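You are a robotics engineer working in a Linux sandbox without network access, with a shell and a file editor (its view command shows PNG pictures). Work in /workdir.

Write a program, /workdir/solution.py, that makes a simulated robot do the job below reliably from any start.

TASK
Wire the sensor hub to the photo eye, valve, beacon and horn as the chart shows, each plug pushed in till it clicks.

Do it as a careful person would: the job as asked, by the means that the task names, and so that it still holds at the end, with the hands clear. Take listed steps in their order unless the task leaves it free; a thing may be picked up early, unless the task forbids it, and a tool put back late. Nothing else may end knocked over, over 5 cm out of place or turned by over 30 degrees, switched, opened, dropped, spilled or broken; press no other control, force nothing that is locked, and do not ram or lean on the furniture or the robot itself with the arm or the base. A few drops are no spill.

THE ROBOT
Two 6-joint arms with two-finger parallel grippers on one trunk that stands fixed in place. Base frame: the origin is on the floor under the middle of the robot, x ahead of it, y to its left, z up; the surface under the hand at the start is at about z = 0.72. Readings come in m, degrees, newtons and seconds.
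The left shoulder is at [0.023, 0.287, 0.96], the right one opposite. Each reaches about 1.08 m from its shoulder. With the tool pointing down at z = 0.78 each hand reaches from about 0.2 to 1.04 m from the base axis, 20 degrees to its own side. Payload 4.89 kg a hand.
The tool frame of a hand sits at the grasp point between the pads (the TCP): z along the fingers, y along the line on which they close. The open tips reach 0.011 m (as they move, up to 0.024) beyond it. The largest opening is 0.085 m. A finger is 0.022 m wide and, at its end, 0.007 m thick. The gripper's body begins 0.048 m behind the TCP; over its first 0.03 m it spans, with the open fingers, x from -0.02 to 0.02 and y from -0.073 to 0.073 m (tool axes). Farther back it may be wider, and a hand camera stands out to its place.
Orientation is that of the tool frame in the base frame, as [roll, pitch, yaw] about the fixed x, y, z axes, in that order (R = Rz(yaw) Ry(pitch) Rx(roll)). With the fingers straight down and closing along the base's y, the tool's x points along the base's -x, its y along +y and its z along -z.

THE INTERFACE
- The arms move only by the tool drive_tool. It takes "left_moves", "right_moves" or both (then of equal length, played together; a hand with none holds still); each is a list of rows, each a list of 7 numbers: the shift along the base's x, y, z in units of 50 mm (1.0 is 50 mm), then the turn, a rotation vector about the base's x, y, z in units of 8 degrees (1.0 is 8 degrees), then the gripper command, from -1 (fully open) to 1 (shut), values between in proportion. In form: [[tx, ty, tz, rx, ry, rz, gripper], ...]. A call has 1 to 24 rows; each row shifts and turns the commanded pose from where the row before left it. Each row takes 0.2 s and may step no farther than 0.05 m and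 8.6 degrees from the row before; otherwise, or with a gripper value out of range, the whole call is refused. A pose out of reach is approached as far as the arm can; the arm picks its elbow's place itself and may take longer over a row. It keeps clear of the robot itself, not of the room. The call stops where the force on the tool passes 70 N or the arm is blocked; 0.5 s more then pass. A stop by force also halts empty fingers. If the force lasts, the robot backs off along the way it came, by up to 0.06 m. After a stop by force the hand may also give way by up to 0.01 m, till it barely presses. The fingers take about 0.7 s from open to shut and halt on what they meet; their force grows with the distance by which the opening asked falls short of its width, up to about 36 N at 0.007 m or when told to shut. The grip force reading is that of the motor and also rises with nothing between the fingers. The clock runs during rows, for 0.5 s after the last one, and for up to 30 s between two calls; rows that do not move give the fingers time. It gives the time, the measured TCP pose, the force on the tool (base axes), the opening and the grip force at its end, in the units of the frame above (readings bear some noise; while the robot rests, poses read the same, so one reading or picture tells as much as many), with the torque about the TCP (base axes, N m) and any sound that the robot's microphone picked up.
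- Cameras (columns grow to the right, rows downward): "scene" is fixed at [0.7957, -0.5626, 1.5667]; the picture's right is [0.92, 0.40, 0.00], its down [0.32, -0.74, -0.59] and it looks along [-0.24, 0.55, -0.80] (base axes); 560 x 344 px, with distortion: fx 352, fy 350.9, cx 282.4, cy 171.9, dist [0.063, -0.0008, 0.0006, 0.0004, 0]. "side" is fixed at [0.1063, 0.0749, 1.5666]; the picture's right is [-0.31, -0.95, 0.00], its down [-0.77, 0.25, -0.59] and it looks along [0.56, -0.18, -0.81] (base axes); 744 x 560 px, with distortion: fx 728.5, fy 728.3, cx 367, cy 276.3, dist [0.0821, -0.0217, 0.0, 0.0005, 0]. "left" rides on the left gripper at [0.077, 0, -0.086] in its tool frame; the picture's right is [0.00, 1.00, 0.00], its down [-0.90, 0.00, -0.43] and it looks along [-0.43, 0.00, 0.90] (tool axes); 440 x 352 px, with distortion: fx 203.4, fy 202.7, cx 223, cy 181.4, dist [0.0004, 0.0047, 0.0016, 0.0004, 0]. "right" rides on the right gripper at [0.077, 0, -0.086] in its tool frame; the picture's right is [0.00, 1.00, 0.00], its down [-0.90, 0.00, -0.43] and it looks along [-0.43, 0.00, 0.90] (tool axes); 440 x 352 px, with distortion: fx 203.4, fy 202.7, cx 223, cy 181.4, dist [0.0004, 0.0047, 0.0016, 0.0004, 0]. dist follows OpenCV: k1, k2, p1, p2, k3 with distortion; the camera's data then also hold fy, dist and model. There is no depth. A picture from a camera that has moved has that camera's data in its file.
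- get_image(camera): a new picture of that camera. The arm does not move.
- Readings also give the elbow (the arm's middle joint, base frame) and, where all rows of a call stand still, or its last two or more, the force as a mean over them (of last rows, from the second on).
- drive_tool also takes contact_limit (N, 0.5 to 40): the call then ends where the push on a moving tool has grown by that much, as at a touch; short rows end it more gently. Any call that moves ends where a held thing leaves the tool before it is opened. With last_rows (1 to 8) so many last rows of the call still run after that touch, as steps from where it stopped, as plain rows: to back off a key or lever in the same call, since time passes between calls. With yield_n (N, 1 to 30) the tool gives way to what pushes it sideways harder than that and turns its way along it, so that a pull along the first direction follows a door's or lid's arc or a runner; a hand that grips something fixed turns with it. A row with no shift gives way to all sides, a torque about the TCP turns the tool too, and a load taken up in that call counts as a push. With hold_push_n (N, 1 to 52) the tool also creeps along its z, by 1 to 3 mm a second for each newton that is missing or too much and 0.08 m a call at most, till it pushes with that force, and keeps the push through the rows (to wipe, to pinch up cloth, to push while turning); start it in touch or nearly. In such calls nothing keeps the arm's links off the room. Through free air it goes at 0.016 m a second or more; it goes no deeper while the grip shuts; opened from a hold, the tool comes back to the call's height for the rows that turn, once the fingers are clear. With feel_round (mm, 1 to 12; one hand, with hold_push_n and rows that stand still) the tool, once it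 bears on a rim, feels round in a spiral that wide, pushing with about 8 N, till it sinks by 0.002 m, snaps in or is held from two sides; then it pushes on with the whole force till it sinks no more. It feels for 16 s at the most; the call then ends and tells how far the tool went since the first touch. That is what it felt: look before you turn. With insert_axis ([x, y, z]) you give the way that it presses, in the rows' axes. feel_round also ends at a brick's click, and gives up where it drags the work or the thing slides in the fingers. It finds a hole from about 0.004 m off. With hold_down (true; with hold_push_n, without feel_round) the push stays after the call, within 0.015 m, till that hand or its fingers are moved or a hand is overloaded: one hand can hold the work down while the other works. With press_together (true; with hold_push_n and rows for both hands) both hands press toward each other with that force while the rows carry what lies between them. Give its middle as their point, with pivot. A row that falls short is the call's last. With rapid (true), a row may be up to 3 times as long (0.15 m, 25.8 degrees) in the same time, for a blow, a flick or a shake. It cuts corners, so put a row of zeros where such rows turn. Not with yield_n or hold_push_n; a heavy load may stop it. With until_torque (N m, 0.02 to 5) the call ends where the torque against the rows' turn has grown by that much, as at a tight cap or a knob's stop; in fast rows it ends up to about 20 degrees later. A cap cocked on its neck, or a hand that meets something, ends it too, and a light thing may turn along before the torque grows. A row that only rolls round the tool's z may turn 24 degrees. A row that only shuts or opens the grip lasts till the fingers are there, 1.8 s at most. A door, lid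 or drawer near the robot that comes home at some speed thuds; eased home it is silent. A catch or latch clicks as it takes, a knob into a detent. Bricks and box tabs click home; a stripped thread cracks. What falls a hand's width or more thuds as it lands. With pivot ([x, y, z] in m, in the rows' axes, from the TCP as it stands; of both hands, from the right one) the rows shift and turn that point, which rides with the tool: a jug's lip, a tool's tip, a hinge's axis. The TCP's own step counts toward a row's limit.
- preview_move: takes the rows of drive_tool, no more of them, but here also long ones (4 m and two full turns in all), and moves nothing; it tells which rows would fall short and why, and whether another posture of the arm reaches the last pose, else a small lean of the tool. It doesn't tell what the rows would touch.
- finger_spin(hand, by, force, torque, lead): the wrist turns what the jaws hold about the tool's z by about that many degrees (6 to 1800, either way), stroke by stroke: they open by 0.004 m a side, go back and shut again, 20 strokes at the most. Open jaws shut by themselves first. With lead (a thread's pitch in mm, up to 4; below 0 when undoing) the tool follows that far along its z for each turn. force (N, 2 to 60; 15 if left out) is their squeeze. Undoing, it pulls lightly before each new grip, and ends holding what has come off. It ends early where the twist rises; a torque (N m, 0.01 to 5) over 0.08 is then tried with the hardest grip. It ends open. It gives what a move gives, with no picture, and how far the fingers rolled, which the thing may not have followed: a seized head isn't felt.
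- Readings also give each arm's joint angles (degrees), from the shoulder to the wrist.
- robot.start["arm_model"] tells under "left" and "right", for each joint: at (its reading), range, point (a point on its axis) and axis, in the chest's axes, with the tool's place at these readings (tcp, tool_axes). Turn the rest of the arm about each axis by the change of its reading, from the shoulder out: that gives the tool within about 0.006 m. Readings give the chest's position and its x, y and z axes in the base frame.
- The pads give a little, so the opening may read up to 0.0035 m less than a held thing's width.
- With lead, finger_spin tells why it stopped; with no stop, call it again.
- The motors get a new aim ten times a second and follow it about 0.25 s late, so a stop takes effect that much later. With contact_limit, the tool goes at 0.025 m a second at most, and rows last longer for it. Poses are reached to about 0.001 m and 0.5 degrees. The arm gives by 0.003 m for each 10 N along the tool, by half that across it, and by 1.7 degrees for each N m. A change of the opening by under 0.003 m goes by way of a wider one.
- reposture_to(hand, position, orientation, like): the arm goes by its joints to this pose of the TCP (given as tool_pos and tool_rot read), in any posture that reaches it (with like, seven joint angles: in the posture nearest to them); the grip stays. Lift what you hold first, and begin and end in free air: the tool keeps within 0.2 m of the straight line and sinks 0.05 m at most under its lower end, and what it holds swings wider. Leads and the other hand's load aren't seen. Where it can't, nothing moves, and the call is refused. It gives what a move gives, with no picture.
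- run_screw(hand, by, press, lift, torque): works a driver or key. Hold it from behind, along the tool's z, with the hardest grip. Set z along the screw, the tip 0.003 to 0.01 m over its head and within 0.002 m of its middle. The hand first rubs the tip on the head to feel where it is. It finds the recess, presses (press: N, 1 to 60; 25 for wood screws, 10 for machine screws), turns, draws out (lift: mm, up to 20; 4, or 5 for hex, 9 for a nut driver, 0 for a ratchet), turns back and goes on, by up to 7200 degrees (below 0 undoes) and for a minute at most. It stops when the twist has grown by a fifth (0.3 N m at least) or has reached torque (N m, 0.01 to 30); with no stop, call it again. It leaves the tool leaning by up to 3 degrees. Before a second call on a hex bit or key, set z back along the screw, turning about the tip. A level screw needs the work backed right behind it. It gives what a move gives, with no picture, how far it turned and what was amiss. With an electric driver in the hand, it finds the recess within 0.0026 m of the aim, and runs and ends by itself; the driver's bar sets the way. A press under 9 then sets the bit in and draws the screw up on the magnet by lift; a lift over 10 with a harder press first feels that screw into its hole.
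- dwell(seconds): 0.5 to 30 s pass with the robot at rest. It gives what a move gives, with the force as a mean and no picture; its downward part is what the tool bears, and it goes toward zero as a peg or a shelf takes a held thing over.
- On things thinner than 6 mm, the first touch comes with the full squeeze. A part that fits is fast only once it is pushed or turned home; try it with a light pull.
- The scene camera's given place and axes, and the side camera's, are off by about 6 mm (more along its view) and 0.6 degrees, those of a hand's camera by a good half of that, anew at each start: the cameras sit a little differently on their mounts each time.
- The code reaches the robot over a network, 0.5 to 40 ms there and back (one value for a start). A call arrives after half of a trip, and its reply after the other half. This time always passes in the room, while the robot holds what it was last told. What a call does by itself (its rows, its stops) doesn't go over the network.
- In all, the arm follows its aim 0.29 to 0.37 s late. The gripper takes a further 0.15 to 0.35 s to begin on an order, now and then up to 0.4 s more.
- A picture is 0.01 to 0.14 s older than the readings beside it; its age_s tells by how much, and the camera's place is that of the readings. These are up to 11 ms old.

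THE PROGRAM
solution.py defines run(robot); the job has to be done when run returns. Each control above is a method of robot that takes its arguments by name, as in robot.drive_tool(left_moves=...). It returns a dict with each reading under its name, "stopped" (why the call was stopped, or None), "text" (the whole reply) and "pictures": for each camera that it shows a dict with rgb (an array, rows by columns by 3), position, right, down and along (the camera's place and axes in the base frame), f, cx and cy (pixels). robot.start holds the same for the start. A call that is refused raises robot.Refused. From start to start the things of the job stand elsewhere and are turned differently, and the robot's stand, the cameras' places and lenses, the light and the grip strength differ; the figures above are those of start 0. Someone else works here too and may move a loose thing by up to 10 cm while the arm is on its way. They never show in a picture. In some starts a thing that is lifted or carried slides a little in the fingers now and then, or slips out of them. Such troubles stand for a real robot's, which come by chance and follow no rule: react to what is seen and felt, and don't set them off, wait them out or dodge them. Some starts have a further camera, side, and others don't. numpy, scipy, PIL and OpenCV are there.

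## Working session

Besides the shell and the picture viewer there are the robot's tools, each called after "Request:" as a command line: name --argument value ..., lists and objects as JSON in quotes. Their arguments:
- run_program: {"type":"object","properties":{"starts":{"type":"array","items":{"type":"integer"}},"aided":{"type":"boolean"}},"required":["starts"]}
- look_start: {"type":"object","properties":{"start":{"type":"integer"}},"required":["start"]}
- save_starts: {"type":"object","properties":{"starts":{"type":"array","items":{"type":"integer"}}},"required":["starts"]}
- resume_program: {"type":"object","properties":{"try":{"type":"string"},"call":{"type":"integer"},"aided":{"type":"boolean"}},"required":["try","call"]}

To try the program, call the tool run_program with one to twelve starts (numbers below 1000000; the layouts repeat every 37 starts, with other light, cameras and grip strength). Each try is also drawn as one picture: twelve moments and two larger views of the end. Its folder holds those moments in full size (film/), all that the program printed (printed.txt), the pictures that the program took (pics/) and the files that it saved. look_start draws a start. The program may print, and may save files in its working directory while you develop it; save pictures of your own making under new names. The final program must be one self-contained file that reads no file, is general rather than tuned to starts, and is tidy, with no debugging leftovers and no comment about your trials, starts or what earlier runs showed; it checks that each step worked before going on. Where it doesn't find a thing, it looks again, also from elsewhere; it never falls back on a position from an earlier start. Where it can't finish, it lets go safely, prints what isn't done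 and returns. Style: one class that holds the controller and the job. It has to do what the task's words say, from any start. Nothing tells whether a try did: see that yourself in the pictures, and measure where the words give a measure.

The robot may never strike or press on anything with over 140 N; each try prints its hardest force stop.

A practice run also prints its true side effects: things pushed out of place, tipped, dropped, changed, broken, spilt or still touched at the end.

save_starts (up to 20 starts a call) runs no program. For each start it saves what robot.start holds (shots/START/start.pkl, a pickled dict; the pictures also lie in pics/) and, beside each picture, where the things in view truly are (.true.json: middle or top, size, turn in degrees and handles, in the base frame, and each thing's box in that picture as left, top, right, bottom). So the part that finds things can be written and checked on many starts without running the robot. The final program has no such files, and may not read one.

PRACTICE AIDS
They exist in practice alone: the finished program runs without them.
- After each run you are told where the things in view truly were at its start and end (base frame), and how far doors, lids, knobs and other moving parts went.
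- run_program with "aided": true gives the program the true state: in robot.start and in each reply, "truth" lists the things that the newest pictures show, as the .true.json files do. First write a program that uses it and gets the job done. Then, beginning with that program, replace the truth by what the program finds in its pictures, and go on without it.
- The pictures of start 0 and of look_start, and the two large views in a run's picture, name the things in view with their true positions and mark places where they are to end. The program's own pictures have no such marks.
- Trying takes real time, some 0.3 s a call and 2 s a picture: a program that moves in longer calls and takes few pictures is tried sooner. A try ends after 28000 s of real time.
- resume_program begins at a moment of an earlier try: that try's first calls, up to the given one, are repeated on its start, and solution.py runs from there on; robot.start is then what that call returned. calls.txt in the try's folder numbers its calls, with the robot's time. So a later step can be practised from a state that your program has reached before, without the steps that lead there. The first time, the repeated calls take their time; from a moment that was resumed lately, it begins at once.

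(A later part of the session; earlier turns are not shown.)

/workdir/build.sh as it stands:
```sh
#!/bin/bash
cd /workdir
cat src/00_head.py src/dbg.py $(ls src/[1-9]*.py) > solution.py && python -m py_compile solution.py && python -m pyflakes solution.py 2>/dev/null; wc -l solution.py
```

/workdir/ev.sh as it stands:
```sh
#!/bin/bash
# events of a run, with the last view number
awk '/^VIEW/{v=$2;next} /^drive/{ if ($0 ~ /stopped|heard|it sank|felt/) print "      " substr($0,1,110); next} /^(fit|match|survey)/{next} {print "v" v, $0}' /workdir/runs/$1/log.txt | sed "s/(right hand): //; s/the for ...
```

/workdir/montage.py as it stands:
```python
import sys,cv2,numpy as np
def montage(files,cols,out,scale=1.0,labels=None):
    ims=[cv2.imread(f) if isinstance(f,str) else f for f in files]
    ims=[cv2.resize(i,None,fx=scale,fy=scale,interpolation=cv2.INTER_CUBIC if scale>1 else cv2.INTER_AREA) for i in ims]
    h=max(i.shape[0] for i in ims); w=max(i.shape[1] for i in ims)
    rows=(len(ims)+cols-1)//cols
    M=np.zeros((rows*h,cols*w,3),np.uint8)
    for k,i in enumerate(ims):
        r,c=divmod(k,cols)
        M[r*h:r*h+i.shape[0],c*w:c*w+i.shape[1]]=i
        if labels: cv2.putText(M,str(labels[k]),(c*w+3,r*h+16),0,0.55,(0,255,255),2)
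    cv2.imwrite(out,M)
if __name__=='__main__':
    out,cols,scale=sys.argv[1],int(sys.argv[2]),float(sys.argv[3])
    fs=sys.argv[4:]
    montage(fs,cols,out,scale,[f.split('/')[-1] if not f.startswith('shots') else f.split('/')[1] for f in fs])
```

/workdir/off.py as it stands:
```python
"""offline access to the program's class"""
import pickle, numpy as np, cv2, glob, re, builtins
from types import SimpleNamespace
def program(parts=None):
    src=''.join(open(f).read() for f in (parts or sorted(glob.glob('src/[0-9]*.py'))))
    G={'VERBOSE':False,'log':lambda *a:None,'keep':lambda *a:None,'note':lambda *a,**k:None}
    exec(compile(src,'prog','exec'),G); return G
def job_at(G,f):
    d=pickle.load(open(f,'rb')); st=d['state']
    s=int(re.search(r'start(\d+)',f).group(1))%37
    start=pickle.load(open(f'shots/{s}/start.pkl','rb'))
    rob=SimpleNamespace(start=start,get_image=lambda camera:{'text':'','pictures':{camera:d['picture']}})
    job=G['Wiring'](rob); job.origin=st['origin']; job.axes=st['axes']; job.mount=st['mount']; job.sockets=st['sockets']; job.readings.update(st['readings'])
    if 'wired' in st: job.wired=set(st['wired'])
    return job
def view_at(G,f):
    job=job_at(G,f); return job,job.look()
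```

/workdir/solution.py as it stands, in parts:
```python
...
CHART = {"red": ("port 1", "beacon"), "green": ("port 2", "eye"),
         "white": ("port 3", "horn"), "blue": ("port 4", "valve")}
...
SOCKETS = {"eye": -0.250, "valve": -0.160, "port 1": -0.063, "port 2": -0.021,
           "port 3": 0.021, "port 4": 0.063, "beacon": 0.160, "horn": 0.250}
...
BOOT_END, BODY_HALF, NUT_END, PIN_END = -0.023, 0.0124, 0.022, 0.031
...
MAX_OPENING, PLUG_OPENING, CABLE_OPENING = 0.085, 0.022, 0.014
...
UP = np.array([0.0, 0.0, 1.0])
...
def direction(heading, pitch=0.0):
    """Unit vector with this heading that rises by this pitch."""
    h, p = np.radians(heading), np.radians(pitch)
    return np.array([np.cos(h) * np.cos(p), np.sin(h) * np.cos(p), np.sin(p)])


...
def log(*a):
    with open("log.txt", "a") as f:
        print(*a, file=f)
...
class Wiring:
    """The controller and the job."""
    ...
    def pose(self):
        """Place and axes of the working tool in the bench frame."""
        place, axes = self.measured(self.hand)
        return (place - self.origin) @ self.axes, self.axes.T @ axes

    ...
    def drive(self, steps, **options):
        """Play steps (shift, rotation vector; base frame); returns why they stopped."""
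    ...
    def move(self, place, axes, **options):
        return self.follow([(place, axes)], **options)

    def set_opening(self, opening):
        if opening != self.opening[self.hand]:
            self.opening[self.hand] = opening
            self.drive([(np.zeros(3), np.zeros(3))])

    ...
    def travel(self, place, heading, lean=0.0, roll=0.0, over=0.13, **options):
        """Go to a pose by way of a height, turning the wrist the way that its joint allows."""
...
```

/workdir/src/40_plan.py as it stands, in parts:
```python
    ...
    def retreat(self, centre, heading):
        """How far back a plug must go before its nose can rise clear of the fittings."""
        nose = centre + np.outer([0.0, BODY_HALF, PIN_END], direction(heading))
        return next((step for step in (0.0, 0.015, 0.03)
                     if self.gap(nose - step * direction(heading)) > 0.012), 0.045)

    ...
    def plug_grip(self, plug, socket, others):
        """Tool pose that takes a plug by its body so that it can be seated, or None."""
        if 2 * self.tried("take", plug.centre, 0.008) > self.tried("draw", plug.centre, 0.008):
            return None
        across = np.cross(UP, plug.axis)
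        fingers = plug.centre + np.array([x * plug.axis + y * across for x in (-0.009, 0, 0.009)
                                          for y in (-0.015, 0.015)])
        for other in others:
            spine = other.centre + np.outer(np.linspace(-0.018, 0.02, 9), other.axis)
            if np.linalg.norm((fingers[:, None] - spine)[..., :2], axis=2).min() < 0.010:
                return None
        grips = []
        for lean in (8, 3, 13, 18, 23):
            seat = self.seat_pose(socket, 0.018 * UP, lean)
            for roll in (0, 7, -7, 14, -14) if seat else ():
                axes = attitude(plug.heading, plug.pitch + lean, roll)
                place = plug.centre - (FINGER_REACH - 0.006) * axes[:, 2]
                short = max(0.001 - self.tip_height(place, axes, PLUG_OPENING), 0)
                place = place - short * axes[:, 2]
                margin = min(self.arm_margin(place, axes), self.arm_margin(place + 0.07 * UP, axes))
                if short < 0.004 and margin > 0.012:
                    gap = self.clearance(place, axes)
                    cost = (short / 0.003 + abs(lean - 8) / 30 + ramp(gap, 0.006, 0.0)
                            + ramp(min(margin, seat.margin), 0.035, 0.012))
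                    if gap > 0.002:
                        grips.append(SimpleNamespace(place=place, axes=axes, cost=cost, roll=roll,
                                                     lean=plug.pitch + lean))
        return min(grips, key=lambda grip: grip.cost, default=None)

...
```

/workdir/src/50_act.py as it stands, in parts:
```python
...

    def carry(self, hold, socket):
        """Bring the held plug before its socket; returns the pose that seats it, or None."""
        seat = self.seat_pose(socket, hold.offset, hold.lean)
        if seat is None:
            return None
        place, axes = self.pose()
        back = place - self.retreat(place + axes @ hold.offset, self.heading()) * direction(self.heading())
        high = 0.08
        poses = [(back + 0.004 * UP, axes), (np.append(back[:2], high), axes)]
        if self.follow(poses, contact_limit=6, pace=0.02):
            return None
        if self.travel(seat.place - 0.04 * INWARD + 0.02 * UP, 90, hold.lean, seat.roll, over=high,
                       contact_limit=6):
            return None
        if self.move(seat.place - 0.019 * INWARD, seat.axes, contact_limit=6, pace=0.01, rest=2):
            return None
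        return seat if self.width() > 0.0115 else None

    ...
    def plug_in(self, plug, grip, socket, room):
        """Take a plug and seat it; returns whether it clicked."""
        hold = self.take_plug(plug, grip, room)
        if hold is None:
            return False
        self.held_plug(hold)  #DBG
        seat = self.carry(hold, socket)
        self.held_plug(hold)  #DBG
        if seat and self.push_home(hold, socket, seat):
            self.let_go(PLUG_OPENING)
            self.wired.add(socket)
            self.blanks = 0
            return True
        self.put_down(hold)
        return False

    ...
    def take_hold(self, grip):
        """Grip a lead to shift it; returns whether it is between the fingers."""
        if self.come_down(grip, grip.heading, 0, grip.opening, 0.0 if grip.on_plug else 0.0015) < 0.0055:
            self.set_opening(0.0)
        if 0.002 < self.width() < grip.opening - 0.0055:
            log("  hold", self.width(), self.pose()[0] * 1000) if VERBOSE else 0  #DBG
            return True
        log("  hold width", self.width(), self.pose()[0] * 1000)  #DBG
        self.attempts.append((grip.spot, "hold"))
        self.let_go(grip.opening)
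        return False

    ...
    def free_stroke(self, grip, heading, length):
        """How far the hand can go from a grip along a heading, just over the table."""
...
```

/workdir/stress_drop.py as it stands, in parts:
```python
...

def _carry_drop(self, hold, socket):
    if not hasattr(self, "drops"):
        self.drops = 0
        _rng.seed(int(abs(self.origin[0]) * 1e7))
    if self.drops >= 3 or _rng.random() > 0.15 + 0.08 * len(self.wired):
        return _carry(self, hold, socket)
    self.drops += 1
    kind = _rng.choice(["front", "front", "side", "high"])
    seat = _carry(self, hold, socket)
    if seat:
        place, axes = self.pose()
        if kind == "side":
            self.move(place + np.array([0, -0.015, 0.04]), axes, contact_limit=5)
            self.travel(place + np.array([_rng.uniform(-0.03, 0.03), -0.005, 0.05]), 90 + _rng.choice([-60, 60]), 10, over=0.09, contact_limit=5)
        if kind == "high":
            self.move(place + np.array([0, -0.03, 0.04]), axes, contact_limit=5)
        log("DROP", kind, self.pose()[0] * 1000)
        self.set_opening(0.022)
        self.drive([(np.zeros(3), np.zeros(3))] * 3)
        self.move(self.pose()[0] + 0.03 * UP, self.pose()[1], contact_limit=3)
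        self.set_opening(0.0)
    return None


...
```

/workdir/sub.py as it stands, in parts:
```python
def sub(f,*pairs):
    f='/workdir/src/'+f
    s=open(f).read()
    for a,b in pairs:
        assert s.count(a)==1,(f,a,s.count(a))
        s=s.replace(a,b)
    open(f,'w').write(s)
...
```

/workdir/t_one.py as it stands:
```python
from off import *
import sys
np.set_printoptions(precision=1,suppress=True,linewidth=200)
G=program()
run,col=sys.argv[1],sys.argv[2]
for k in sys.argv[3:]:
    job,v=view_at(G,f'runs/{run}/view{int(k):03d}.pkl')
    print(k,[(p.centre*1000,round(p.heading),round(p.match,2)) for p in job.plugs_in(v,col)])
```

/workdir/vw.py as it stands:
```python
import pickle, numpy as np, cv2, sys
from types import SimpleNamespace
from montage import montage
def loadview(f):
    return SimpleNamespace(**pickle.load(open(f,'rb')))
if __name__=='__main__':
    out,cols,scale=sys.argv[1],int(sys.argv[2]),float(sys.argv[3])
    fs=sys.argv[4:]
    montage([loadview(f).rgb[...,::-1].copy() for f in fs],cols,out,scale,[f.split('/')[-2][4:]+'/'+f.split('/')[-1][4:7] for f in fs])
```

View /tmp/a.png

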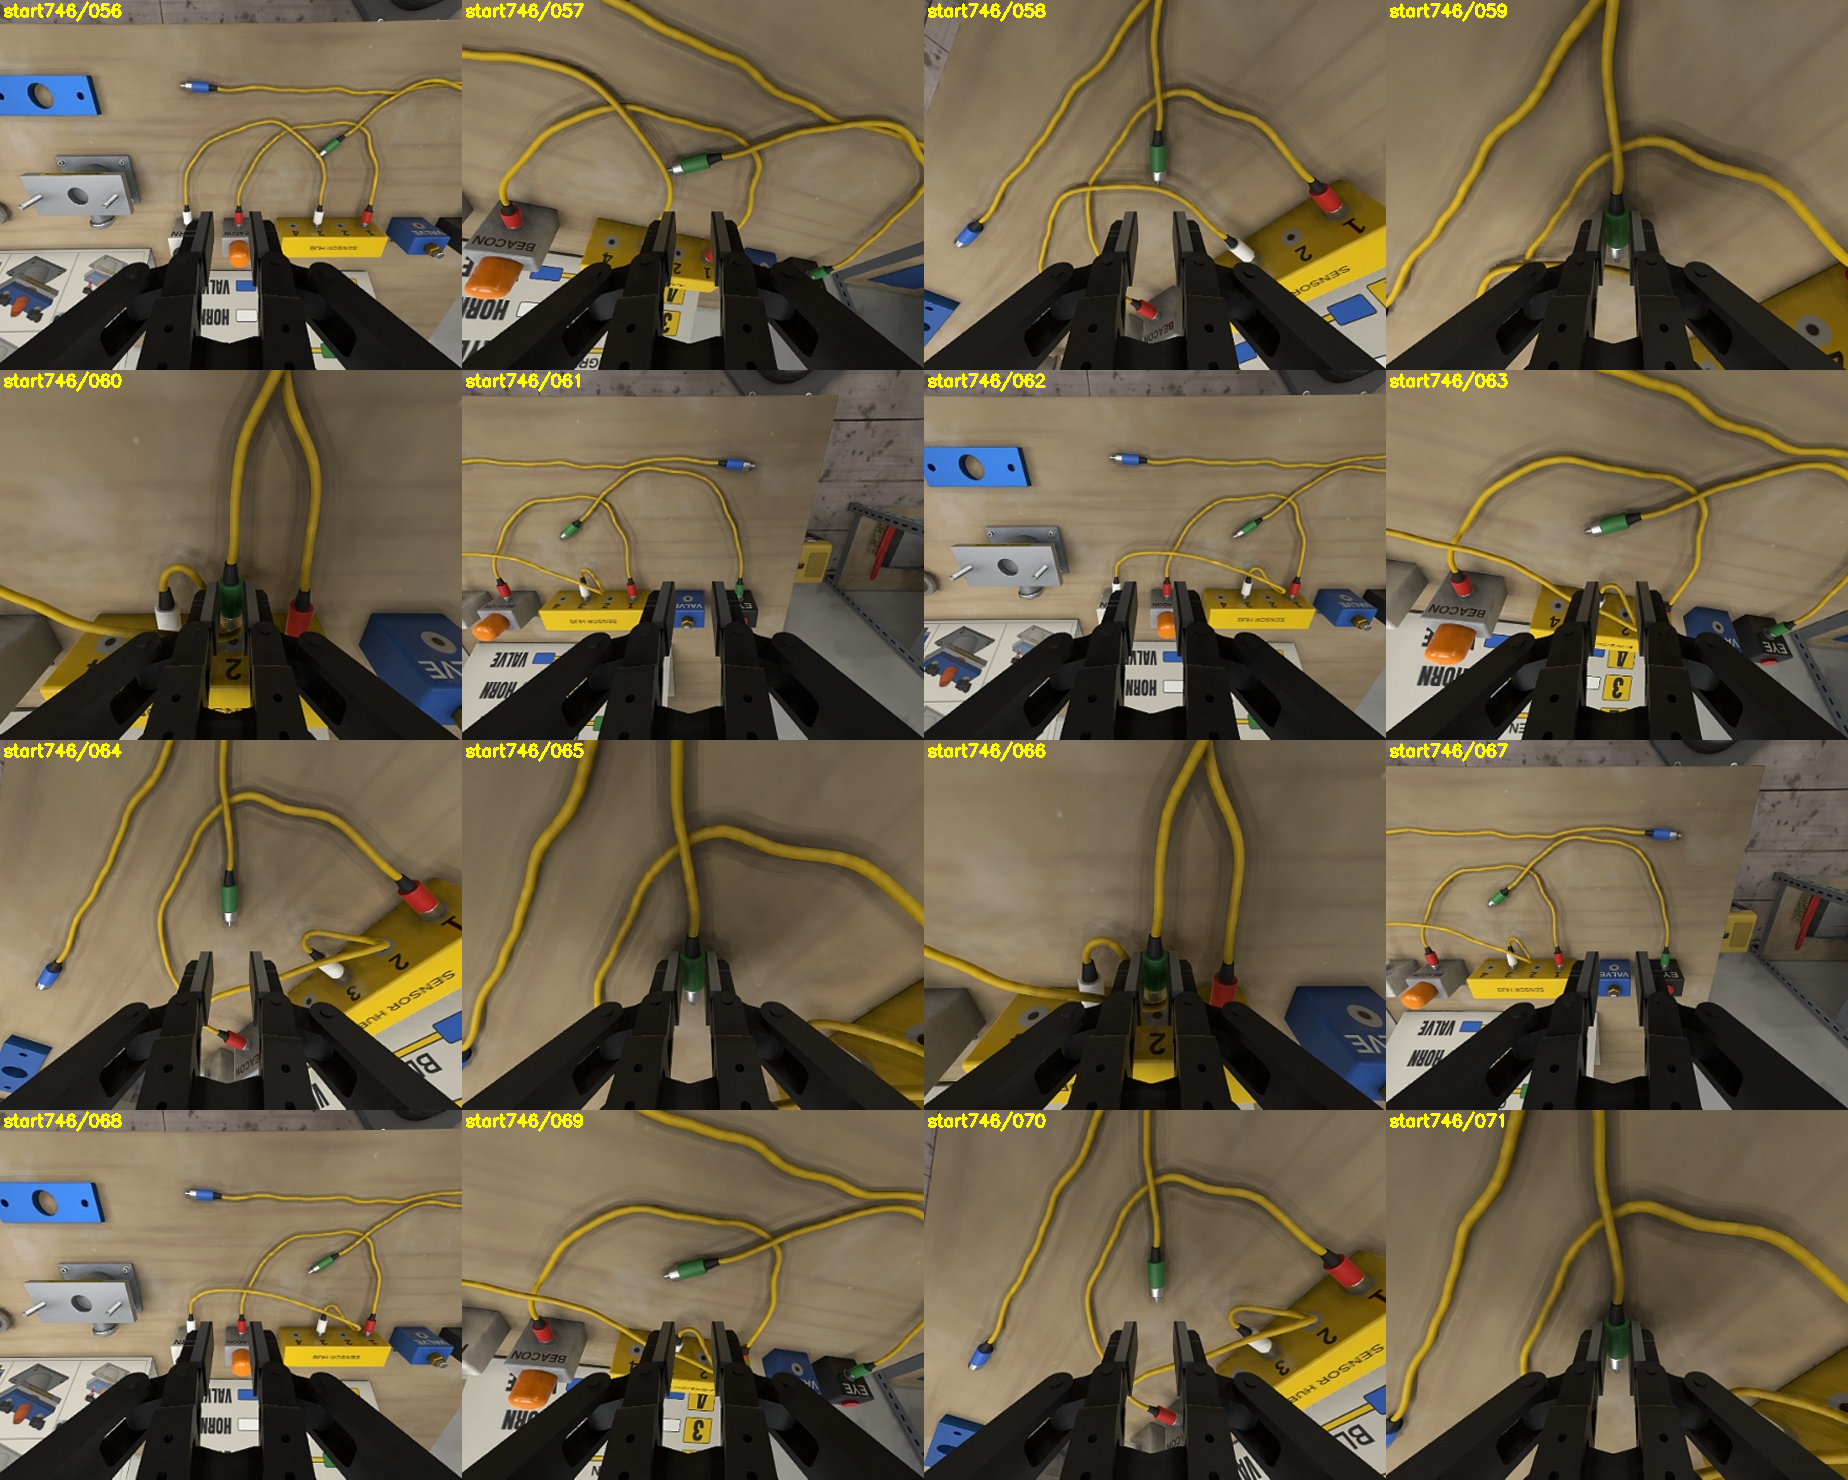

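```bash
cd /workdir && python - <<'E'
from sub import *
sub('40_plan.py',
('''        """How far back a plug must go before its nose can rise clear of the fittings."""
        nose = centre + np.outer([0.0, BODY_HALF, PIN_END], direction(heading))
        return next((step for step in (0.0, 0.015, 0.03)
''','''        """How far back a plug must go before its nose can rise clear of cables and fittings."""
        nose = centre + np.outer([0.0, BODY_HALF, PIN_END], direction(heading))
        return next((step for step in (0.018, 0.03)
'''),
('''SimpleNamespace(place=place, axes=axes, cost=cost, roll=roll,
                                                     lean=plug.pitch + lean)''','''SimpleNamespace(place=place, axes=axes, cost=cost, roll=roll,
                                                     lean=plug.pitch + lean, opening=PLUG_OPENING)'''))
sub('50_act.py',
('''    def carry(self, hold, socket):''','''    def carry(self, hold, grip, socket):'''),
('''        back = place - self.retreat(place + axes @ hold.offset, self.heading()) * direction(self.heading())
''','''        heading = self.heading()
        stroke = self.free_stroke(grip, heading + 180, self.retreat(place + axes @ hold.offset, heading))
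        back = place - stroke * direction(heading)
'''),
('''self.carry(hold, socket)''','''self.carry(hold, grip, socket)'''),
('''grip.opening - 0.0055''','''grip.opening - 0.005'''))
E
sed -i 's/hold, socket/hold, grip, socket/g' stress_drop.py
cat > stress_edge.py <<'E'


# practice only: hang a lead's second end over an edge, and wire the far leads first
import random
_rng = random.Random()
_carry = Wiring.carry


def _carry_edge(self, hold, grip, socket):
    if not hasattr(self, "drops"):
        self.drops = 0
        _rng.seed(int(abs(self.origin[0]) * 1e7))
    if self.drops >= 2 or not self.wired.intersection(CHART[hold.colour]) or _rng.random() > 0.6:
        return _carry(self, hold, grip, socket)
    self.drops += 1
    other = SOCKETS[self.wired.intersection(CHART[hold.colour]).pop()]
    place, axes = self.pose()
    side = np.sign(place[0] - other)
    if other < -0.1 and side < 0:
        goal, heading = np.array([-0.42, -0.2, 0.06]), 200
    else:
        goal, heading = np.array([other + side * _rng.uniform(0.0, 0.15), -0.36, 0.06]), 270 + side * 50
    self.move(place + 0.05 * UP, axes, contact_limit=5)
    self.travel(goal, heading, 5, over=0.07, contact_limit=5)
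    log("DROP edge", self.pose()[0] * 1000)
    self.set_opening(0.022)
    self.drive([(np.zeros(3), np.zeros(3))] * 3)
    self.move(self.pose()[0] + 0.06 * UP, self.pose()[1], contact_limit=3)
    self.set_opening(0.0)
    return None


Wiring.carry = _carry_edge
E
./build.sh && cat stress_edge.py >> solution.py && python -m py_compile solution.py
```

```text
1471 solution.py
```

Request:
run_program --starts '[778,779,780,783,784,788]'

```text
start 778: the program ran to its end; ended at 1018 s after 460 calls; force stops 0; side effects: none; picture: runs/017_start778/film.png
truly, at the start (base frame, m): lead with red plugs middle [0.782, -0.009, 0.723]; red plug middle [0.638, 0.163, 0.727], turned -138.0 degrees; red plug middle [0.934, -0.176, 0.727], turned -134.0 degrees; lead with green plugs middle [0.762, -0.079, 0.723]; green plug middle [0.916, -0.242, 0.727], turned 54.0 degrees; green plug middle [0.607, 0.084, 0.727], turned -126.0 degrees; lead with white plugs middle [0.839, 0.035, 0.723]; white plug middle [0.668, 0.18, 0.727], turned 42.0 degrees; white plug middle [1.01, -0.111, 0.727], turned -143.0 degrees; lead with blue plugs middle [0.684, 0.06, 0.723]; blue plug middle [0.822, -0.117, 0.727], turned 67.0 degrees; blue plug middle [0.544, 0.236, 0.727], turned -1.0 degrees
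truly, at the end (base frame, m): lead with red plugs middle [0.768, 0.028, 0.74]; red plug middle [0.767, 0.149, 0.75], turned 138.0 degrees; red plug middle [0.924, -0.008, 0.75], turned 135.0 degrees; lead with green plugs middle [0.646, 0.121, 0.736]; green plug middle [0.797, 0.119, 0.75], turned 136.0 degrees; green plug middle [0.635, 0.281, 0.75], turned -49.0 degrees; lead with white plugs middle [0.838, -0.068, 0.732]; white plug middle [0.826, 0.09, 0.75], turned 137.0 degrees; white plug middle [0.988, -0.072, 0.75], turned 138.0 degrees; lead with blue plugs middle [0.693, 0.087, 0.738]; blue plug middle [0.856, 0.06, 0.75], turned 89.0 degrees; blue plug middle [0.697, 0.216, 0.749], turned -55.0 degrees; wiring chart middle [0.955, 0.361, 0.853], turned -52.0 degrees
All eight plugs clicked home.
setbacks {'eye': 1.25, 'port 1': 2, 'port 2': 3.25, 'port 4': 3.25, 'horn': 0.25} clock 1018.3 views 122

start 779: the program ran to its end; ended at 1294 s after 572 calls; force stops 0; side effects: none; picture: runs/017_start779/film.png
truly, at the start (base frame, m): lead with red plugs middle [0.794, 0.058, 0.723]; red plug middle [0.631, 0.213, 0.727], turned -124.0 degrees; red plug middle [0.956, -0.097, 0.727], turned -137.0 degrees; lead with green plugs middle [0.603, -0.026, 0.723]; green plug middle [0.756, -0.19, 0.727], turned 54.0 degrees; green plug middle [0.448, 0.137, 0.727], turned -127.0 degrees; lead with white plugs middle [0.752, -0.044, 0.723]; white plug middle [0.616, 0.135, 0.727], turned 32.0 degrees; white plug middle [0.887, -0.224, 0.727], turned 174.0 degrees; lead with blue plugs middle [0.645, 0.0, 0.723]; blue plug middle [0.797, -0.165, 0.727], turned 44.0 degrees; blue plug middle [0.491, 0.164, 0.727], turned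 42.0 degrees; wiring chart middle [0.931, 0.294, 0.853], turned -28.0 degrees
truly, at the end (base frame, m): lead with red plugs middle [0.722, -0.123, 0.737]; red plug middle [0.619, -0.202, 0.636], turned 144.0 degrees; red plug middle [0.889, -0.044, 0.75], turned -47.0 degrees; lead with green plugs middle [0.607, 0.086, 0.734]; green plug middle [0.761, 0.084, 0.75], turned 142.0 degrees; green plug middle [0.599, 0.246, 0.75], turned -50.0 degrees; lead with white plugs middle [0.792, -0.1, 0.734]; white plug middle [0.791, 0.054, 0.75], turned -47.0 degrees; white plug middle [0.951, -0.108, 0.749], turned 134.0 degrees; lead with blue plugs middle [0.695, 0.017, 0.736]; blue plug middle [0.821, 0.024, 0.75], turned -41.0 degrees; blue plug middle [0.663, 0.182, 0.75], turned -62.0 degrees; wiring chart middle [0.931, 0.294, 0.853], turned -28.0 degrees
Not done: no plug in port 1.
setbacks {'port 1': 3.5, 'port 2': 0.25, 'port 4': 1, 'beacon': 0.25} clock 1294.2 views 174

start 780: the program ran to its end; ended at 987 s after 405 calls; force stops 0; side effects: none; picture: runs/017_start780/film.png
truly, at the start (base frame, m): lead with red plugs middle [0.734, 0.081, 0.723]; red plug middle [0.511, 0.103, 0.727], turned -84.0 degrees; red plug middle [0.958, 0.058, 0.727], turned -100.0 degrees; lead with green plugs middle [0.664, -0.057, 0.723]; green plug middle [0.889, -0.061, 0.727], turned 99.0 degrees; green plug middle [0.439, -0.054, 0.727], turned -80.0 degrees; lead with white plugs middle [0.623, 0.142, 0.723]; white plug middle [0.399, 0.136, 0.727], turned 87.0 degrees; white plug middle [0.848, 0.147, 0.727], turned -139.0 degrees; lead with blue plugs middle [0.569, -0.007, 0.723]; blue plug middle [0.793, 0.008, 0.727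], turned 95.0 degrees; blue plug middle [0.344, -0.024, 0.727], turned 93.0 degrees; wiring chart middle [0.585, 0.417, 0.853], turned 13.0 degrees
truly, at the end (base frame, m): lead with red plugs middle [0.69, 0.041, 0.743]; red plug middle [0.587, 0.148, 0.75], turned -170.0 degrees; red plug middle [0.81, 0.147, 0.75], turned 179.0 degrees; lead with green plugs middle [0.52, 0.04, 0.735]; green plug middle [0.629, 0.148, 0.75], turned 0.0 degrees; green plug middle [0.4, 0.148, 0.75], turned -173.0 degrees; lead with white plugs middle [0.786, 0.078, 0.754]; white plug middle [0.671, 0.147, 0.751], turned 179.0 degrees; white plug middle [0.9, 0.146, 0.749], turned -178.0 degrees; lead with blue plugs middle [0.605, 0.04, 0.734]; blue plug middle [0.713, 0.148, 0.75], turned -3.0 degrees; blue plug middle [0.49, 0.148, 0.75], turned -176.0 degrees
All eight plugs clicked home.
setbacks {'port 3': 1.25, 'port 4': 1.75, 'beacon': 1, 'horn': 0.25} clock 986.7 views 101

start 783: the program ran to its end; ended at 920 s after 391 calls; force stops 0; side effects: none; picture: runs/017_start783/film.png
truly, at the start (base frame, m): lead with red plugs middle [0.722, 0.075, 0.723]; red plug middle [0.563, 0.234, 0.727], turned -125.0 degrees; red plug middle [0.88, -0.084, 0.727], turned -139.0 degrees; lead with green plugs middle [0.703, -0.075, 0.724]; green plug middle [0.883, -0.208, 0.727], turned 51.0 degrees; green plug middle [0.518, 0.054, 0.728], turned 69.0 degrees; lead with white plugs middle [0.719, 0.036, 0.723]; white plug middle [0.561, 0.195, 0.727], turned 40.0 degrees; white plug middle [0.878, -0.124, 0.727], turned -173.0 degrees; lead with blue plugs middle [0.638, -0.062, 0.723]; blue plug middle [0.783, -0.233, 0.727], turned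 60.0 degrees; blue plug middle [0.491, 0.108, 0.727], turned 6.0 degrees
truly, at the end (base frame, m): lead with red plugs middle [0.73, -0.038, 0.734]; red plug middle [0.732, 0.114, 0.75], turned 141.0 degrees; red plug middle [0.889, -0.044, 0.75], turned -46.0 degrees; lead with green plugs middle [0.611, 0.089, 0.737]; green plug middle [0.761, 0.084, 0.75], turned -44.0 degrees; green plug middle [0.599, 0.246, 0.75], turned 137.0 degrees; lead with white plugs middle [0.795, -0.1, 0.735]; white plug middle [0.791, 0.054, 0.75], turned -46.0 degrees; white plug middle [0.953, -0.108, 0.75], turned 136.0 degrees; lead with blue plugs middle [0.659, 0.035, 0.745]; blue plug middle [0.821, 0.025, 0.75], turned -45.0 degrees; blue plug middle [0.662, 0.181, 0.749], turned 158.0 degrees
All eight plugs clicked home.
setbacks {'port 2': 2.25, 'port 4': 2, 'beacon': 0.25} clock 920.1 views 104

start 784: the program ran to its end; ended at 1891 s after 781 calls; force stops 0; side effects: sh green lead a on the floor; sh green lead b on the floor; picture: runs/017_start784/film.png
truly, at the start (base frame, m): lead with red plugs middle [0.79, 0.005, 0.725]; red plug middle [0.661, 0.189, 0.727], turned -146.0 degrees; red plug middle [0.927, -0.174, 0.727], turned -138.0 degrees; lead with green plugs middle [0.648, -0.112, 0.723]; green plug middle [0.8, -0.277, 0.727], turned 54.0 degrees; green plug middle [0.494, 0.052, 0.727], turned -127.0 degrees; lead with white plugs middle [0.728, 0.09, 0.723]; white plug middle [0.562, 0.24, 0.727], turned 37.0 degrees; white plug middle [0.895, -0.061, 0.727], turned -153.0 degrees; lead with blue plugs middle [0.641, 0.026, 0.723]; blue plug middle [0.801, -0.132, 0.727], turned 46.0 degrees; blue plug middle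 [0.48, 0.183, 0.727], turned 45.0 degrees; clamp plate middle [0.948, -0.382, 0.726], turned -45.0 degrees
truly, at the end (base frame, m): lead with red plugs middle [0.752, -0.051, 0.743]; red plug middle [0.732, 0.114, 0.75], turned 135.0 degrees; red plug middle [0.888, -0.046, 0.75], turned -63.0 degrees; lead with green plugs middle [0.426, -0.224, 0.004]; green plug middle [0.555, -0.102, 0.007], turned -73.0 degrees; green plug middle [0.507, -0.32, 0.007], turned 124.0 degrees; lead with white plugs middle [0.788, -0.092, 0.736]; white plug middle [0.791, 0.053, 0.75], turned -42.0 degrees; white plug middle [0.952, -0.107, 0.75], turned 131.0 degrees; lead with blue plugs middle [0.656, 0.047, 0.74]; blue plug middle [0.821, 0.025, 0.75], turned -42.0 degrees; blue plug middle [0.663, 0.182, 0.749], turned -82.0 degrees
Not done: no plug in eye, port 2.
setbacks {'eye': 1.5, 'port 1': 2.25, 'port 2': 2, 'port 3': 0.25, 'port 4': 2.25, 'horn': 0.75} clock 1890.9 views 218

start 788: the program ran to its end; ended at 760 s after 322 calls; force stops 0; side effects: none; picture: runs/017_start788/film.png
truly, at the start (base frame, m): lead with red plugs middle [0.804, -0.001, 0.723]; red plug middle [0.665, 0.176, 0.727], turned -111.0 degrees; red plug middle [0.938, -0.181, 0.727], turned -150.0 degrees; lead with green plugs middle [0.698, -0.11, 0.723]; green plug middle [0.857, -0.27, 0.727], turned 56.0 degrees; green plug middle [0.539, 0.048, 0.727], turned -125.0 degrees; lead with white plugs middle [0.706, 0.081, 0.723]; white plug middle [0.554, 0.247, 0.727], turned 36.0 degrees; white plug middle [0.853, -0.089, 0.727], turned 76.0 degrees; lead with blue plugs middle [0.668, -0.003, 0.723]; blue plug middle [0.818, -0.17, 0.727],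 turned 43.0 degrees; blue plug middle [0.516, 0.163, 0.727], turned 41.0 degrees; clamp plate middle [0.948, -0.382, 0.726], turned -45.0 degrees
truly, at the end (base frame, m): lead with red plugs middle [0.732, -0.031, 0.738]; red plug middle [0.732, 0.114, 0.75], turned 136.0 degrees; red plug middle [0.889, -0.044, 0.75], turned -56.0 degrees; lead with green plugs middle [0.606, 0.086, 0.74]; green plug middle [0.761, 0.084, 0.75], turned -44.0 degrees; green plug middle [0.599, 0.246, 0.75], turned 144.0 degrees; lead with white plugs middle [0.785, -0.082, 0.738]; white plug middle [0.79, 0.053, 0.749], turned -75.0 degrees; white plug middle [0.952, -0.107, 0.75], turned 132.0 degrees; lead with blue plugs middle [0.678, 0.019, 0.735]; blue plug middle [0.821, 0.025, 0.75], turned -47.0 degrees; blue plug middle [0.663, 0.182, 0.75], turned -57.0 degrees
All eight plugs clicked home.
setbacks {'port 1': 0.25, 'port 2': 1.25, 'horn': 1.25} clock 759.9 views 84
```

```bash
cd /workdir && ./build.sh; python an.py 017 | sed 's/SLID\[[^]]*\]\[-45.0[^]]*\]; //; s/stopped in row[^;]*//g' | cut -c1-420
```

```text
1471 solution.py
== 017_start778 21 tasks
 v14 white horn (346, -12): h44; draw lever83->(110,-100,h168)
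 v30 red port 1 (-160, -100): h176; depth-3.8; nudge [ -1.8 -27.9 0. ]; SETBACK
 v40 red port 1 (-196, -104): h170; DROP edge [ 94.7 -360. 59.9]; SETBACK; lost; haul_in [ 109.5 -434.5 0. ] 265 port 1; draw lever168->(-40,-230,h209)
 v49 blue port 4 (170, -97): h32; draw lever27->(120,-100,h32)
 v53 blue port 4 (114, -96): h48; DROP edge [ -16.2 -359.7 59.3]; SETBACK
 v59 blue port 4 (-15, -298): unsure [ -15.2 -298.4 7. ] 147 0.59; draw lever0->(60,-240,h-242); hold width 0.0 [ -16.1 -298.4 25. ]; SETBACK
 v64 green eye (-146, -186): h176; draw lever-24->(-90,-150,h163)
 v69 blue port 4 (-247, 51): unsure [-246.8 50.7 7. ] 238 0.49; no hold; SETBACK; lost; haul_in [ -59. -430.1 0. ] 285 port 4; draw lever168->(110,-230,h-22); shift stopped [ -31.6 -184.8 175.6] 
 v77 green eye (-90, -149): h163; depth-1.4; nudge [ 5.9 19.1 -0. ]; SETBACK
 v87 green port 2 (111, -180): h358; depth-1.6; nudge [ -0.9 -20. 0. ]; SETBACK
 v97 green port 2 (110, -191): h346; depth1.4; width 0.0026; SETBACK
 v101 green port 2 (113, -180): h348; draw lever0->(80,-210,h-22); hold width 0.0224 [ 114.7 -178.5 32.3]; SETBACK
 v105 green port 2 (113, -179): h346; draw lever27->(80,-210,h-22)
 v115 blue port 4 (105, -166): h308; z11.6 p-12; ok; seated valve [ 0.1 -3.6 -0. ] 90 0.82
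== 017_start779 16 tasks
 v8 red beacon (241, -7): h2; draw lever127->(190,-120,h-38)
 v18 red port 1 (-201, -34): h156; draw lever50->(-190,-120,h184)
 v34 red port 1 (-179, -114): h166; DROP edge [ 156.3 -359.5 61.4]; SETBACK; lost; haul_in [ 194.8 -432.8 0. ] 280 port 1; draw lever168->(-130,-240,h202); shift stopped [ 38. -188.3 174.9] ; lost; haul_in [ 17.6 -421.6 0. ] 245 port 1; draw lever168->(-140,-240,h204); shift stopped [ 25.6 -190.3 175.3] ; lost; haul_in [ -7.5 -415.8 0. ] 240 port 1; draw lever182->(-120,-230,h204); shift stopped [ 49.5 -177.6 189.3] 
 v58 blue port 4 (205, -169): h356; draw lever63->(170,-120,h14); shift stopped [ 106. -169.5 30.8] ; SETBACK
 v62 red port 1 (46, -251): h303; loops 302; draw lever0->(-190,-150,h183)
 v66 red port 1 (-167, -166): h204; DROP edge [ 42.1 -359.7 60.4]; SETBACK; lost; haul_in [ 37.6 -421.6 0. ] 245 port 1; draw lever168->(-50,-230,h210); lost; lost
 v80 green eye (-235, -204): h182; ok; lost; lost
 v91 green port 2 (125, -186): h348; draw lever-24->(40,-210,h-31); lost
 v95 blue port 4 (196, -166): h2; depth1.8; ok; lost
 v106 red port 1 (158, -17): unsure [157.7 -16.8 7. ] 83 0.83; slide_out [143.9 -64.2 0. ] 50 110 110 0; HEARD pop; SETBACK; seated port 1 [-0.1 -0.  -0.3] 91 0.0; seated beacon [  6.9 -20.4  -0.1] 92 0.02; seated port 2 [-0.1 -0.  -0.3] 91 0.0; lost; lost
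 v119 red beacon (165, -37): h44; ok; lost; lost
 v130 green port 2 (48, -226): h6; ok; lost; lost; seated port 1 [-0.2  0.2 -0.3] 91 0.0; lost; lost; seated port 1 [-0.1  0.1 -0.3] 91 0.0; lost; lost; seated port 1 [-0.2  0.1 -0.3] 91 0.0; lost; lost; seated port 1 [-0.1  0.1 -0.3] 91 0.0
== 017_start780 16 tasks
 v8 white horn (195, -16): h2; draw lever84->(180,-130,h-34)
 v18 white port 3 (-105, -43): h156; draw lever-24->(-100,-100,h172)
 v28 white port 3 (-99, -100): h166; DROP edge [ 112.6 -360.5 61.2]; SETBACK
 v34 red beacon (298, -116): h12; DROP edge [ 60.7 -299.1 71.1]; SLID[-18.5, 1.0, 0.0146][-44.0, 0.84, 0.0]; SETBACK; lost; haul_in [ 99.6 -352.4 0. ] 335 port 3; draw lever163->(140,-140,h363); lost; haul_in [ -11.9 -401.5 0. ] 230 port 3; draw lever173->(-10,-120,h168)
 v58 blue port 4 (153, -165): h25; draw lever27->(90,-170,h18)
 v62 blue port 4 (94, -172): h30; pushed [ 0.7 -6.4 -0.3]; felt [ 1.4 -2.7 4.1]; levelled 6.1 [ 1. -6.7 -2.9]; levelled 3.1 [ 0.9 -6.5 -1.3]; levelled 9.1 [ 0.8 -6.7 -4.4]; SETBACK
 v68 blue port 4 (127, -111): h47; draw lever27->(70,-100,h47)
 v72 blue port 4 (124, -118): h44; draw lever27->(80,-120,h38)
 v88 green port 2 (86, -251): h345; depth1.7; pushed [ 0.6 -11.3 0.3]; felt [ 0.7 -0.1 -1.8] heard: snap
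== 017_start783 14 tasks
 v14 red beacon (248, -32): h29; draw lever38->(250,-110,h7)
 v42 green port 2 (118, -185): h360; depth3.0; DROP edge [-168.6 -357.8 58.5]; SETBACK; lost; lost
 v53 blue valve (-244, -291): h206; ok; lost; haul_in [-307. -430.1 0. ] 255 port 2; draw lever168->(-140,-220,h-39)
 v62 green port 2 (-86, -312): unsure [ -86.4 -312.3 7. ] 17 0.45; draw lever0->(-90,-240,h5); hold width 0.0001 [ -85.8 -312.7 25.4]; SETBACK; lost; haul_in [-167. -430.1 0. ] 285 port 2; draw lever168->(-120,-220,h-40)
 v70 green port 2 (-123, -107): h59; draw lever-24->(-190,-120,h55)
 v74 blue port 4 (59, -281): h12; DROP edge [ -12.6 -359.8 59.7]; SETBACK; lost; haul_in [-166.5 -434.5 0. ] 265 port 4; draw lever168->(-50,-220,h-41)
 v83 blue port 4 (-12, -313): unsure [ -12.1 -312.8 7. ] 20 0.48; draw lever0->(-30,-240,h26); hold width 0.0 [ -11.9 -312.6 23.5]; SETBACK; lost; haul_in [ -28.5 -415.8 0. ] 300 port 4; draw lever168->(70,-240,h-19)
== 017_start784 21 tasks
 v8 white horn aside (174, -24): h3; draw lever59->(160,-100,h-23)
 v18 red port 1 (-193, -7): h171; draw lever78->(-190,-100,h192)
 v22 white port 3 (-282, -35): h180; draw lever-24->(-230,-200,h226)
 v32 red port 1 (-200, -92): h168; DROP edge [ 11.6 -359.1 58.7]; SETBACK; lost; haul_in [ 37.8 -363.5 0. ] 330 port 1; draw lever158->(40,-240,h367); hold width 0.014 [ -99.5 -284.6 29.5]; lost; haul_in [ 37.8 -363.5 0. ] 330 port 1; draw lever170->(40,-240,h367); lost; haul_in [ -40.1 -401.5 0. ] 310 port 1; draw lever158->(0,-240,h347); hold width 0.0144 [-141.5 -278. 34.6]; lost; haul_in [ -30.9 -393.1 0. ] 315 p
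 v53 blue port 4 (179, -30): h38; slide_out [138.4 -75.2 0. ] 53 105 105 0; hold width 0.0144 [139.1 -75. 31.5]; SETBACK
 v57 blue port 4 (189, -46): h31; slide_out [ 117. -101.9 0. ] 88 105 105 0
 v61 blue port 4 (110, -115): h54; DROP edge [ -13.5 -360. 61. ]; SETBACK; lost; lost; haul_in [-119.1 -374. 0. ] 215 port 4; draw lever158->(180,-220,h-37); hold width 0.0139 [ 9.8 -281.2 33.6]; lost; lost; haul_in [-119.1 -374. 0. ] 215 port 4; draw lever198->(180,-220,h-36); lost; lost
 v88 green eye (-174, -284): h182; draw lever103->(-90,-240,h164); lost; haul_in [ -11.1 -393.1 0. ] 225 port 2; draw lever243->(-60,-240,h-168); hold width 0.0143 [ 166. -229.2 30.9]; lost; haul_in [ 0.1 -401.5 0. ] 230 port 2; draw lever158->(-50,-240,h-168); lost; haul_in [ 133. -430.1 0. ] 255 port 2; draw lever198->(260,-220,h-51); lost; haul_in [ 225. -430.1 0. ] 285 port 2; draw lever223->(260,-220,h-35); lost
 v110 white horn (46, -7): h179; draw lever63->(30,-100,h178); lost
 v114 white port 3 (-6, -252): h180; ok; lost; lost
 v125 white horn (90, -21): h134; draw lever27->(60,-100,h120); lost
 v129 white horn (83, -101): h107; ok; lost; lost
 v140 red port 1 (85, -167): h62; loops 421; draw lever-24->(120,-220,h511); shift stopped [ 93.7 -177.7 68.4] ; HOOKED [ 94.5 -177. 74.9] [ 0.1 3.9 -1. ]; HOOKED [ 93.1 -167.3 89.3] [ 1.3 2.5 -1. ]; SETBACK; lost
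 v144 green port 2 (-28, -301): h3; unsure [ -18.7 -302.5 6.5] 3 0.54; draw lever38->(-40,-240,h27); hold width 0.0001 [ -56.4 -303.9 24.8]; SETBACK; lost
 v149 blue port 4 (32, -197): h356; ok; lost; lost
 v160 red port 1 (94, -208): h85; ok; lost; lost; seated beacon [ 1.1 -5.  -0.1] 93 0.84; seated port 2 [-0.1  0.1 -0.3] 90 0.0; seated eye [-0.1  0.2 -0.3] 91 0.0; lost
 v176 green port 2 (-32, -305): h335; unsure [ -18.6 -304.8 6.5] 347 0.52; draw lever-24->(-20,-240,h7); hold width 0.0 [ 5.6 -309.5 25.6]; SETBACK; lost; lost; seated beacon [ 0.9 -4.6 -0.1] 93 0.84; seated port 2 [-0.1  0.1 -0.3] 90 0.0; seated eye [-0.1  0.  -0.3] 91 0.0; seated valve [-0.1 -3.2 -0. ] 90 0.83; lost; lost; seated beacon [ 1.2 -4.8 -0.1] 93 0.83; seated port 2 [-0.1  0.1 -0.3] 90 0.0; seated eye [-0
 v201 green eye (-30, -308): unsure [ -29.6 -298.8 6.6] 104 0.46; draw lever53->(0,-240,h105); hold width 0.0001 [ -5.1 -345.8 21.4]; SETBACK; lost
 v206 green eye (-30, -307): h160; unsure [ -19.4 -304. 6. ] 176 0.14; draw lever0->(0,-240,h156); HEARD thud; HEARD thud, thud; lost; lost; seated beacon [ 1.4 -4.6 -0.1] 93 0.82; seated port 2 [-0.1  0.1 -0.3] 90 0.0; seated eye [-0.1  0.1 -0.3] 91 0.0
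== 017_start788 13 tasks
 v14 red port 1 (-195, -10): h162; draw lever62->(-190,-100,h182)
 v24 white horn (302, -48): h19; draw lever38->(260,-100,h8)
 v28 white horn (259, -93): h16; DROP edge [ 38.4 -359. 58.1]; SETBACK; lost; haul_in [ -16. -435. 0.] 270 horn; draw lever168->(260,-240,h-23); shift stopped [ 147.4 -195.9 177.3] 
 v67 green port 2 (112, -164): h7; depth1.1; SLID[-23.0, 1.0, 0.0139][-25.5, 1.0, 0.0147]; pushed [-0. -7. -0.6]; felt [ 2.1 -6.9 5.3]; levelled 7.7 [ 2.2 -5.1 1.5]; levelled 3.9 [ 3.2 -5.9 4. ]; levelled 11.5 [ 2. -4. -0.8]; SETBACK
 v73 green port 2 (10, -103): h57; draw lever27->(20,-200,h3)
 v77 green port 2 (39, -247): h7; ok; seated port 3 [ 0.7 -3.2  0. ] 91 0.79
```

```bash
cd /workdir && ./ev.sh 017_start779 | awk '/^v99/,/^v113/' | cut -c1-130; grep -v ^drive runs/017_start779/log.txt | grep -A1 -B1 "VIEW 106" | cut -c1-200; python t_one.py 017_start779 red 100 101 102 103 104 105 106 107 108 109; R=runs/017_start779; python vw.py /tmp/a.png 4 1.05 $R/view10[0-7].pkl
```

```text
v99 held -20.0 1.0 0.0144
      drive 984.3 [ 63.5 -22.4  51.9] [-0.2 -1.6 -0.2] 0.0143 stopped in row 13 the force on the tool 
v99 pushed [ 0.4 -1.9 -0.5] heard: snap
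v101 lost
v106 TASK red port 1  [157.7 -16.8   7. ]
v109 unsure [157.7 -16.8   7. ] 83 0.83
v109 slide_out [143.9 -64.2   0. ] 50 110 110 0
      drive 1035.4 [144.  -63.9  24.3] [-0.2  0.2  0.4] 0.014 stopped in row 7 the force on the tool c
      drive 1037.9 [142.1 -65.6  29.6] [-0.1  1.3  0.7] 0.003 stopped in row 3 the force on the tool c
v109 SETBACK
v112 seated port 1 [-0.1 -0.  -0.3] 91 0.0
v112 seated beacon [  6.9 -20.4  -0.1] 92 0.02
v112 seated port 2 [-0.1 -0.  -0.3] 91 0.0
v112 seated eye [ 0.3 -1.9 -0.1] 90 0.92
v112 seated port 3 [ 0.5 -0.9 -0.1] 89 0.88
v112 seated horn [-1.7 -2.7  0. ] 85 0.89
v112 seated port 4 [ 0.1 -1.6 -0.1] 88 0.85
v112 seated valve [ 0.3 -1.5 -0. ] 91 0.89
v114 lost
v119 lost
v119 TASK red beacon  [164.6 -37.1   6.9]
v121 inspect red [164.4 -37.3   7.1] 44.0 1.2 0.92
v121   flat [164.4 -37.2   7. ] 44.4 0.0 0.92
v121 take -0.2 3.9 13 0
v122 held -21.0 1.0 0.0142
v123 held -20.5 1.0 0.0142
      drive 1104.2 [160.2 -24.4  48.9] [ 1.4 -1.6 -1.9] 0.0142 stopped in row 13 the force on the tool
v123 pushed [ 0.1 -1.5 -0.9] heard: snap
v125 lost
v130 lost
v130 TASK green port 2  [  47.8 -226.     7. ]
v132 inspect green [  48.1 -226.     7.3] 6.4 0.3 0.88
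v132   flat [  48.2 -225.9    7. ] 6.5 -0.0 0.88
v132 take 1.4 4.1 3 0
v133 held -21.0 0.87 0.0145
v134 held -20.5 1.0 0.0145
      drive 1166.0 [-20.8 -21.5  48.9] [ 0.  -0.7 -0.9] 0.0139 stopped in row 14 the force on the tool
v134 pushed [ 0.2 -1.4 -0.9] heard: snap
v136 lost
v141 lost
v144 seated port 1 [-0.2  0.2 -0.3] 91 0.0
v144 seated beacon [ 0.  -2.4 -0.1] 90 0.88
v144 seated port 2 [-0.2 -1.7 -0.1] 89 0.9
v144 seated eye [ 0.  -1.6 -0.1] 90 0.91
v144 seated port 3 [ 0.3 -1.  -0.1] 90 0.84
v144 seated horn [-1.4 -2.9  0. ] 85 0.89
v144 seated port 4 [ 0.4 -1.6 -0.1] 90 0.85
v144 seated valve [ 0.2 -1.2 -0. ] 91 0.87
v146 lost
v151 lost
v154 seated port 1 [-0.1  0.1 -0.3] 91 0.0
v154 seated beacon [ 0.4 -2.3 -0.1] 90 0.9
v154 seated port 2 [-0.3 -1.7 -0.1] 89 0.89
v154 seated eye [ 0.2 -2.1 -0.1] 90 0.89
v154 seated port 3 [ 0.3 -0.9 -0.1] 90 0.83
v154 seated horn [-1.1 -2.9  0. ] 85 0.88
v154 seated port 4 [ 0.5 -1.6 -0.1] 90 0.88
v154 seated valve [ 0.3 -1.7 -0. ] 91 0.88
v156 lost
v161 lost
v164 seated port 1 [-0.2  0.1 -0.3] 91 0.0
v164 seated beacon [-0.1 -1.8 -0.1] 90 0.89
v164 seated port 2 [ 0.  -1.6 -0.2] 89 0.9
v164 seated eye [ 0.1 -1.8 -0.1] 90 0.89
v164 seated port 3 [ 0.5 -0.8 -0.1] 90 0.83
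v164 seated horn [-1.4 -2.4  0. ] 86 0.89
v164 seated port 4 [ 0.7 -1.5 -0.1] 90 0.86
v164 seated valve [ 0.2 -1.6 -0. ] 91 0.88
v166 lost
v171 lost
v174 seated port 1 [-0.1  0.1 -0.3] 91 0.0
v174 seated beacon [-0.3 -2.  -0.1] 90 0.89
v174 seated port 2 [-0.1 -1.9 -0.1] 89 0.89
v174 seated eye [ 0.  -1.9 -0.1] 90 0.9
v174 seated port 3 [ 0.3 -1.2 -0.1] 90 0.86
v174 seated horn [-1.4 -2.7  0. ] 85 0.89
v174 seated port 4 [ 0.5 -1.7 -0.1] 89 0.87
v174 seated valve [ 0.1 -1.5 -0. ] 91 0.87
VIEW 105
VIEW 106
survey [('red', [158.0, -17.0], 83, 0.83), ('green', [48.0, -226.0], 7, 0.89)]
100 []
101 []
102 []
103 []
104 []
105 []
106 [(array([157.7, -16.8,   7. ]), 83, 0.83)]
107 []
108 []
109 []
```

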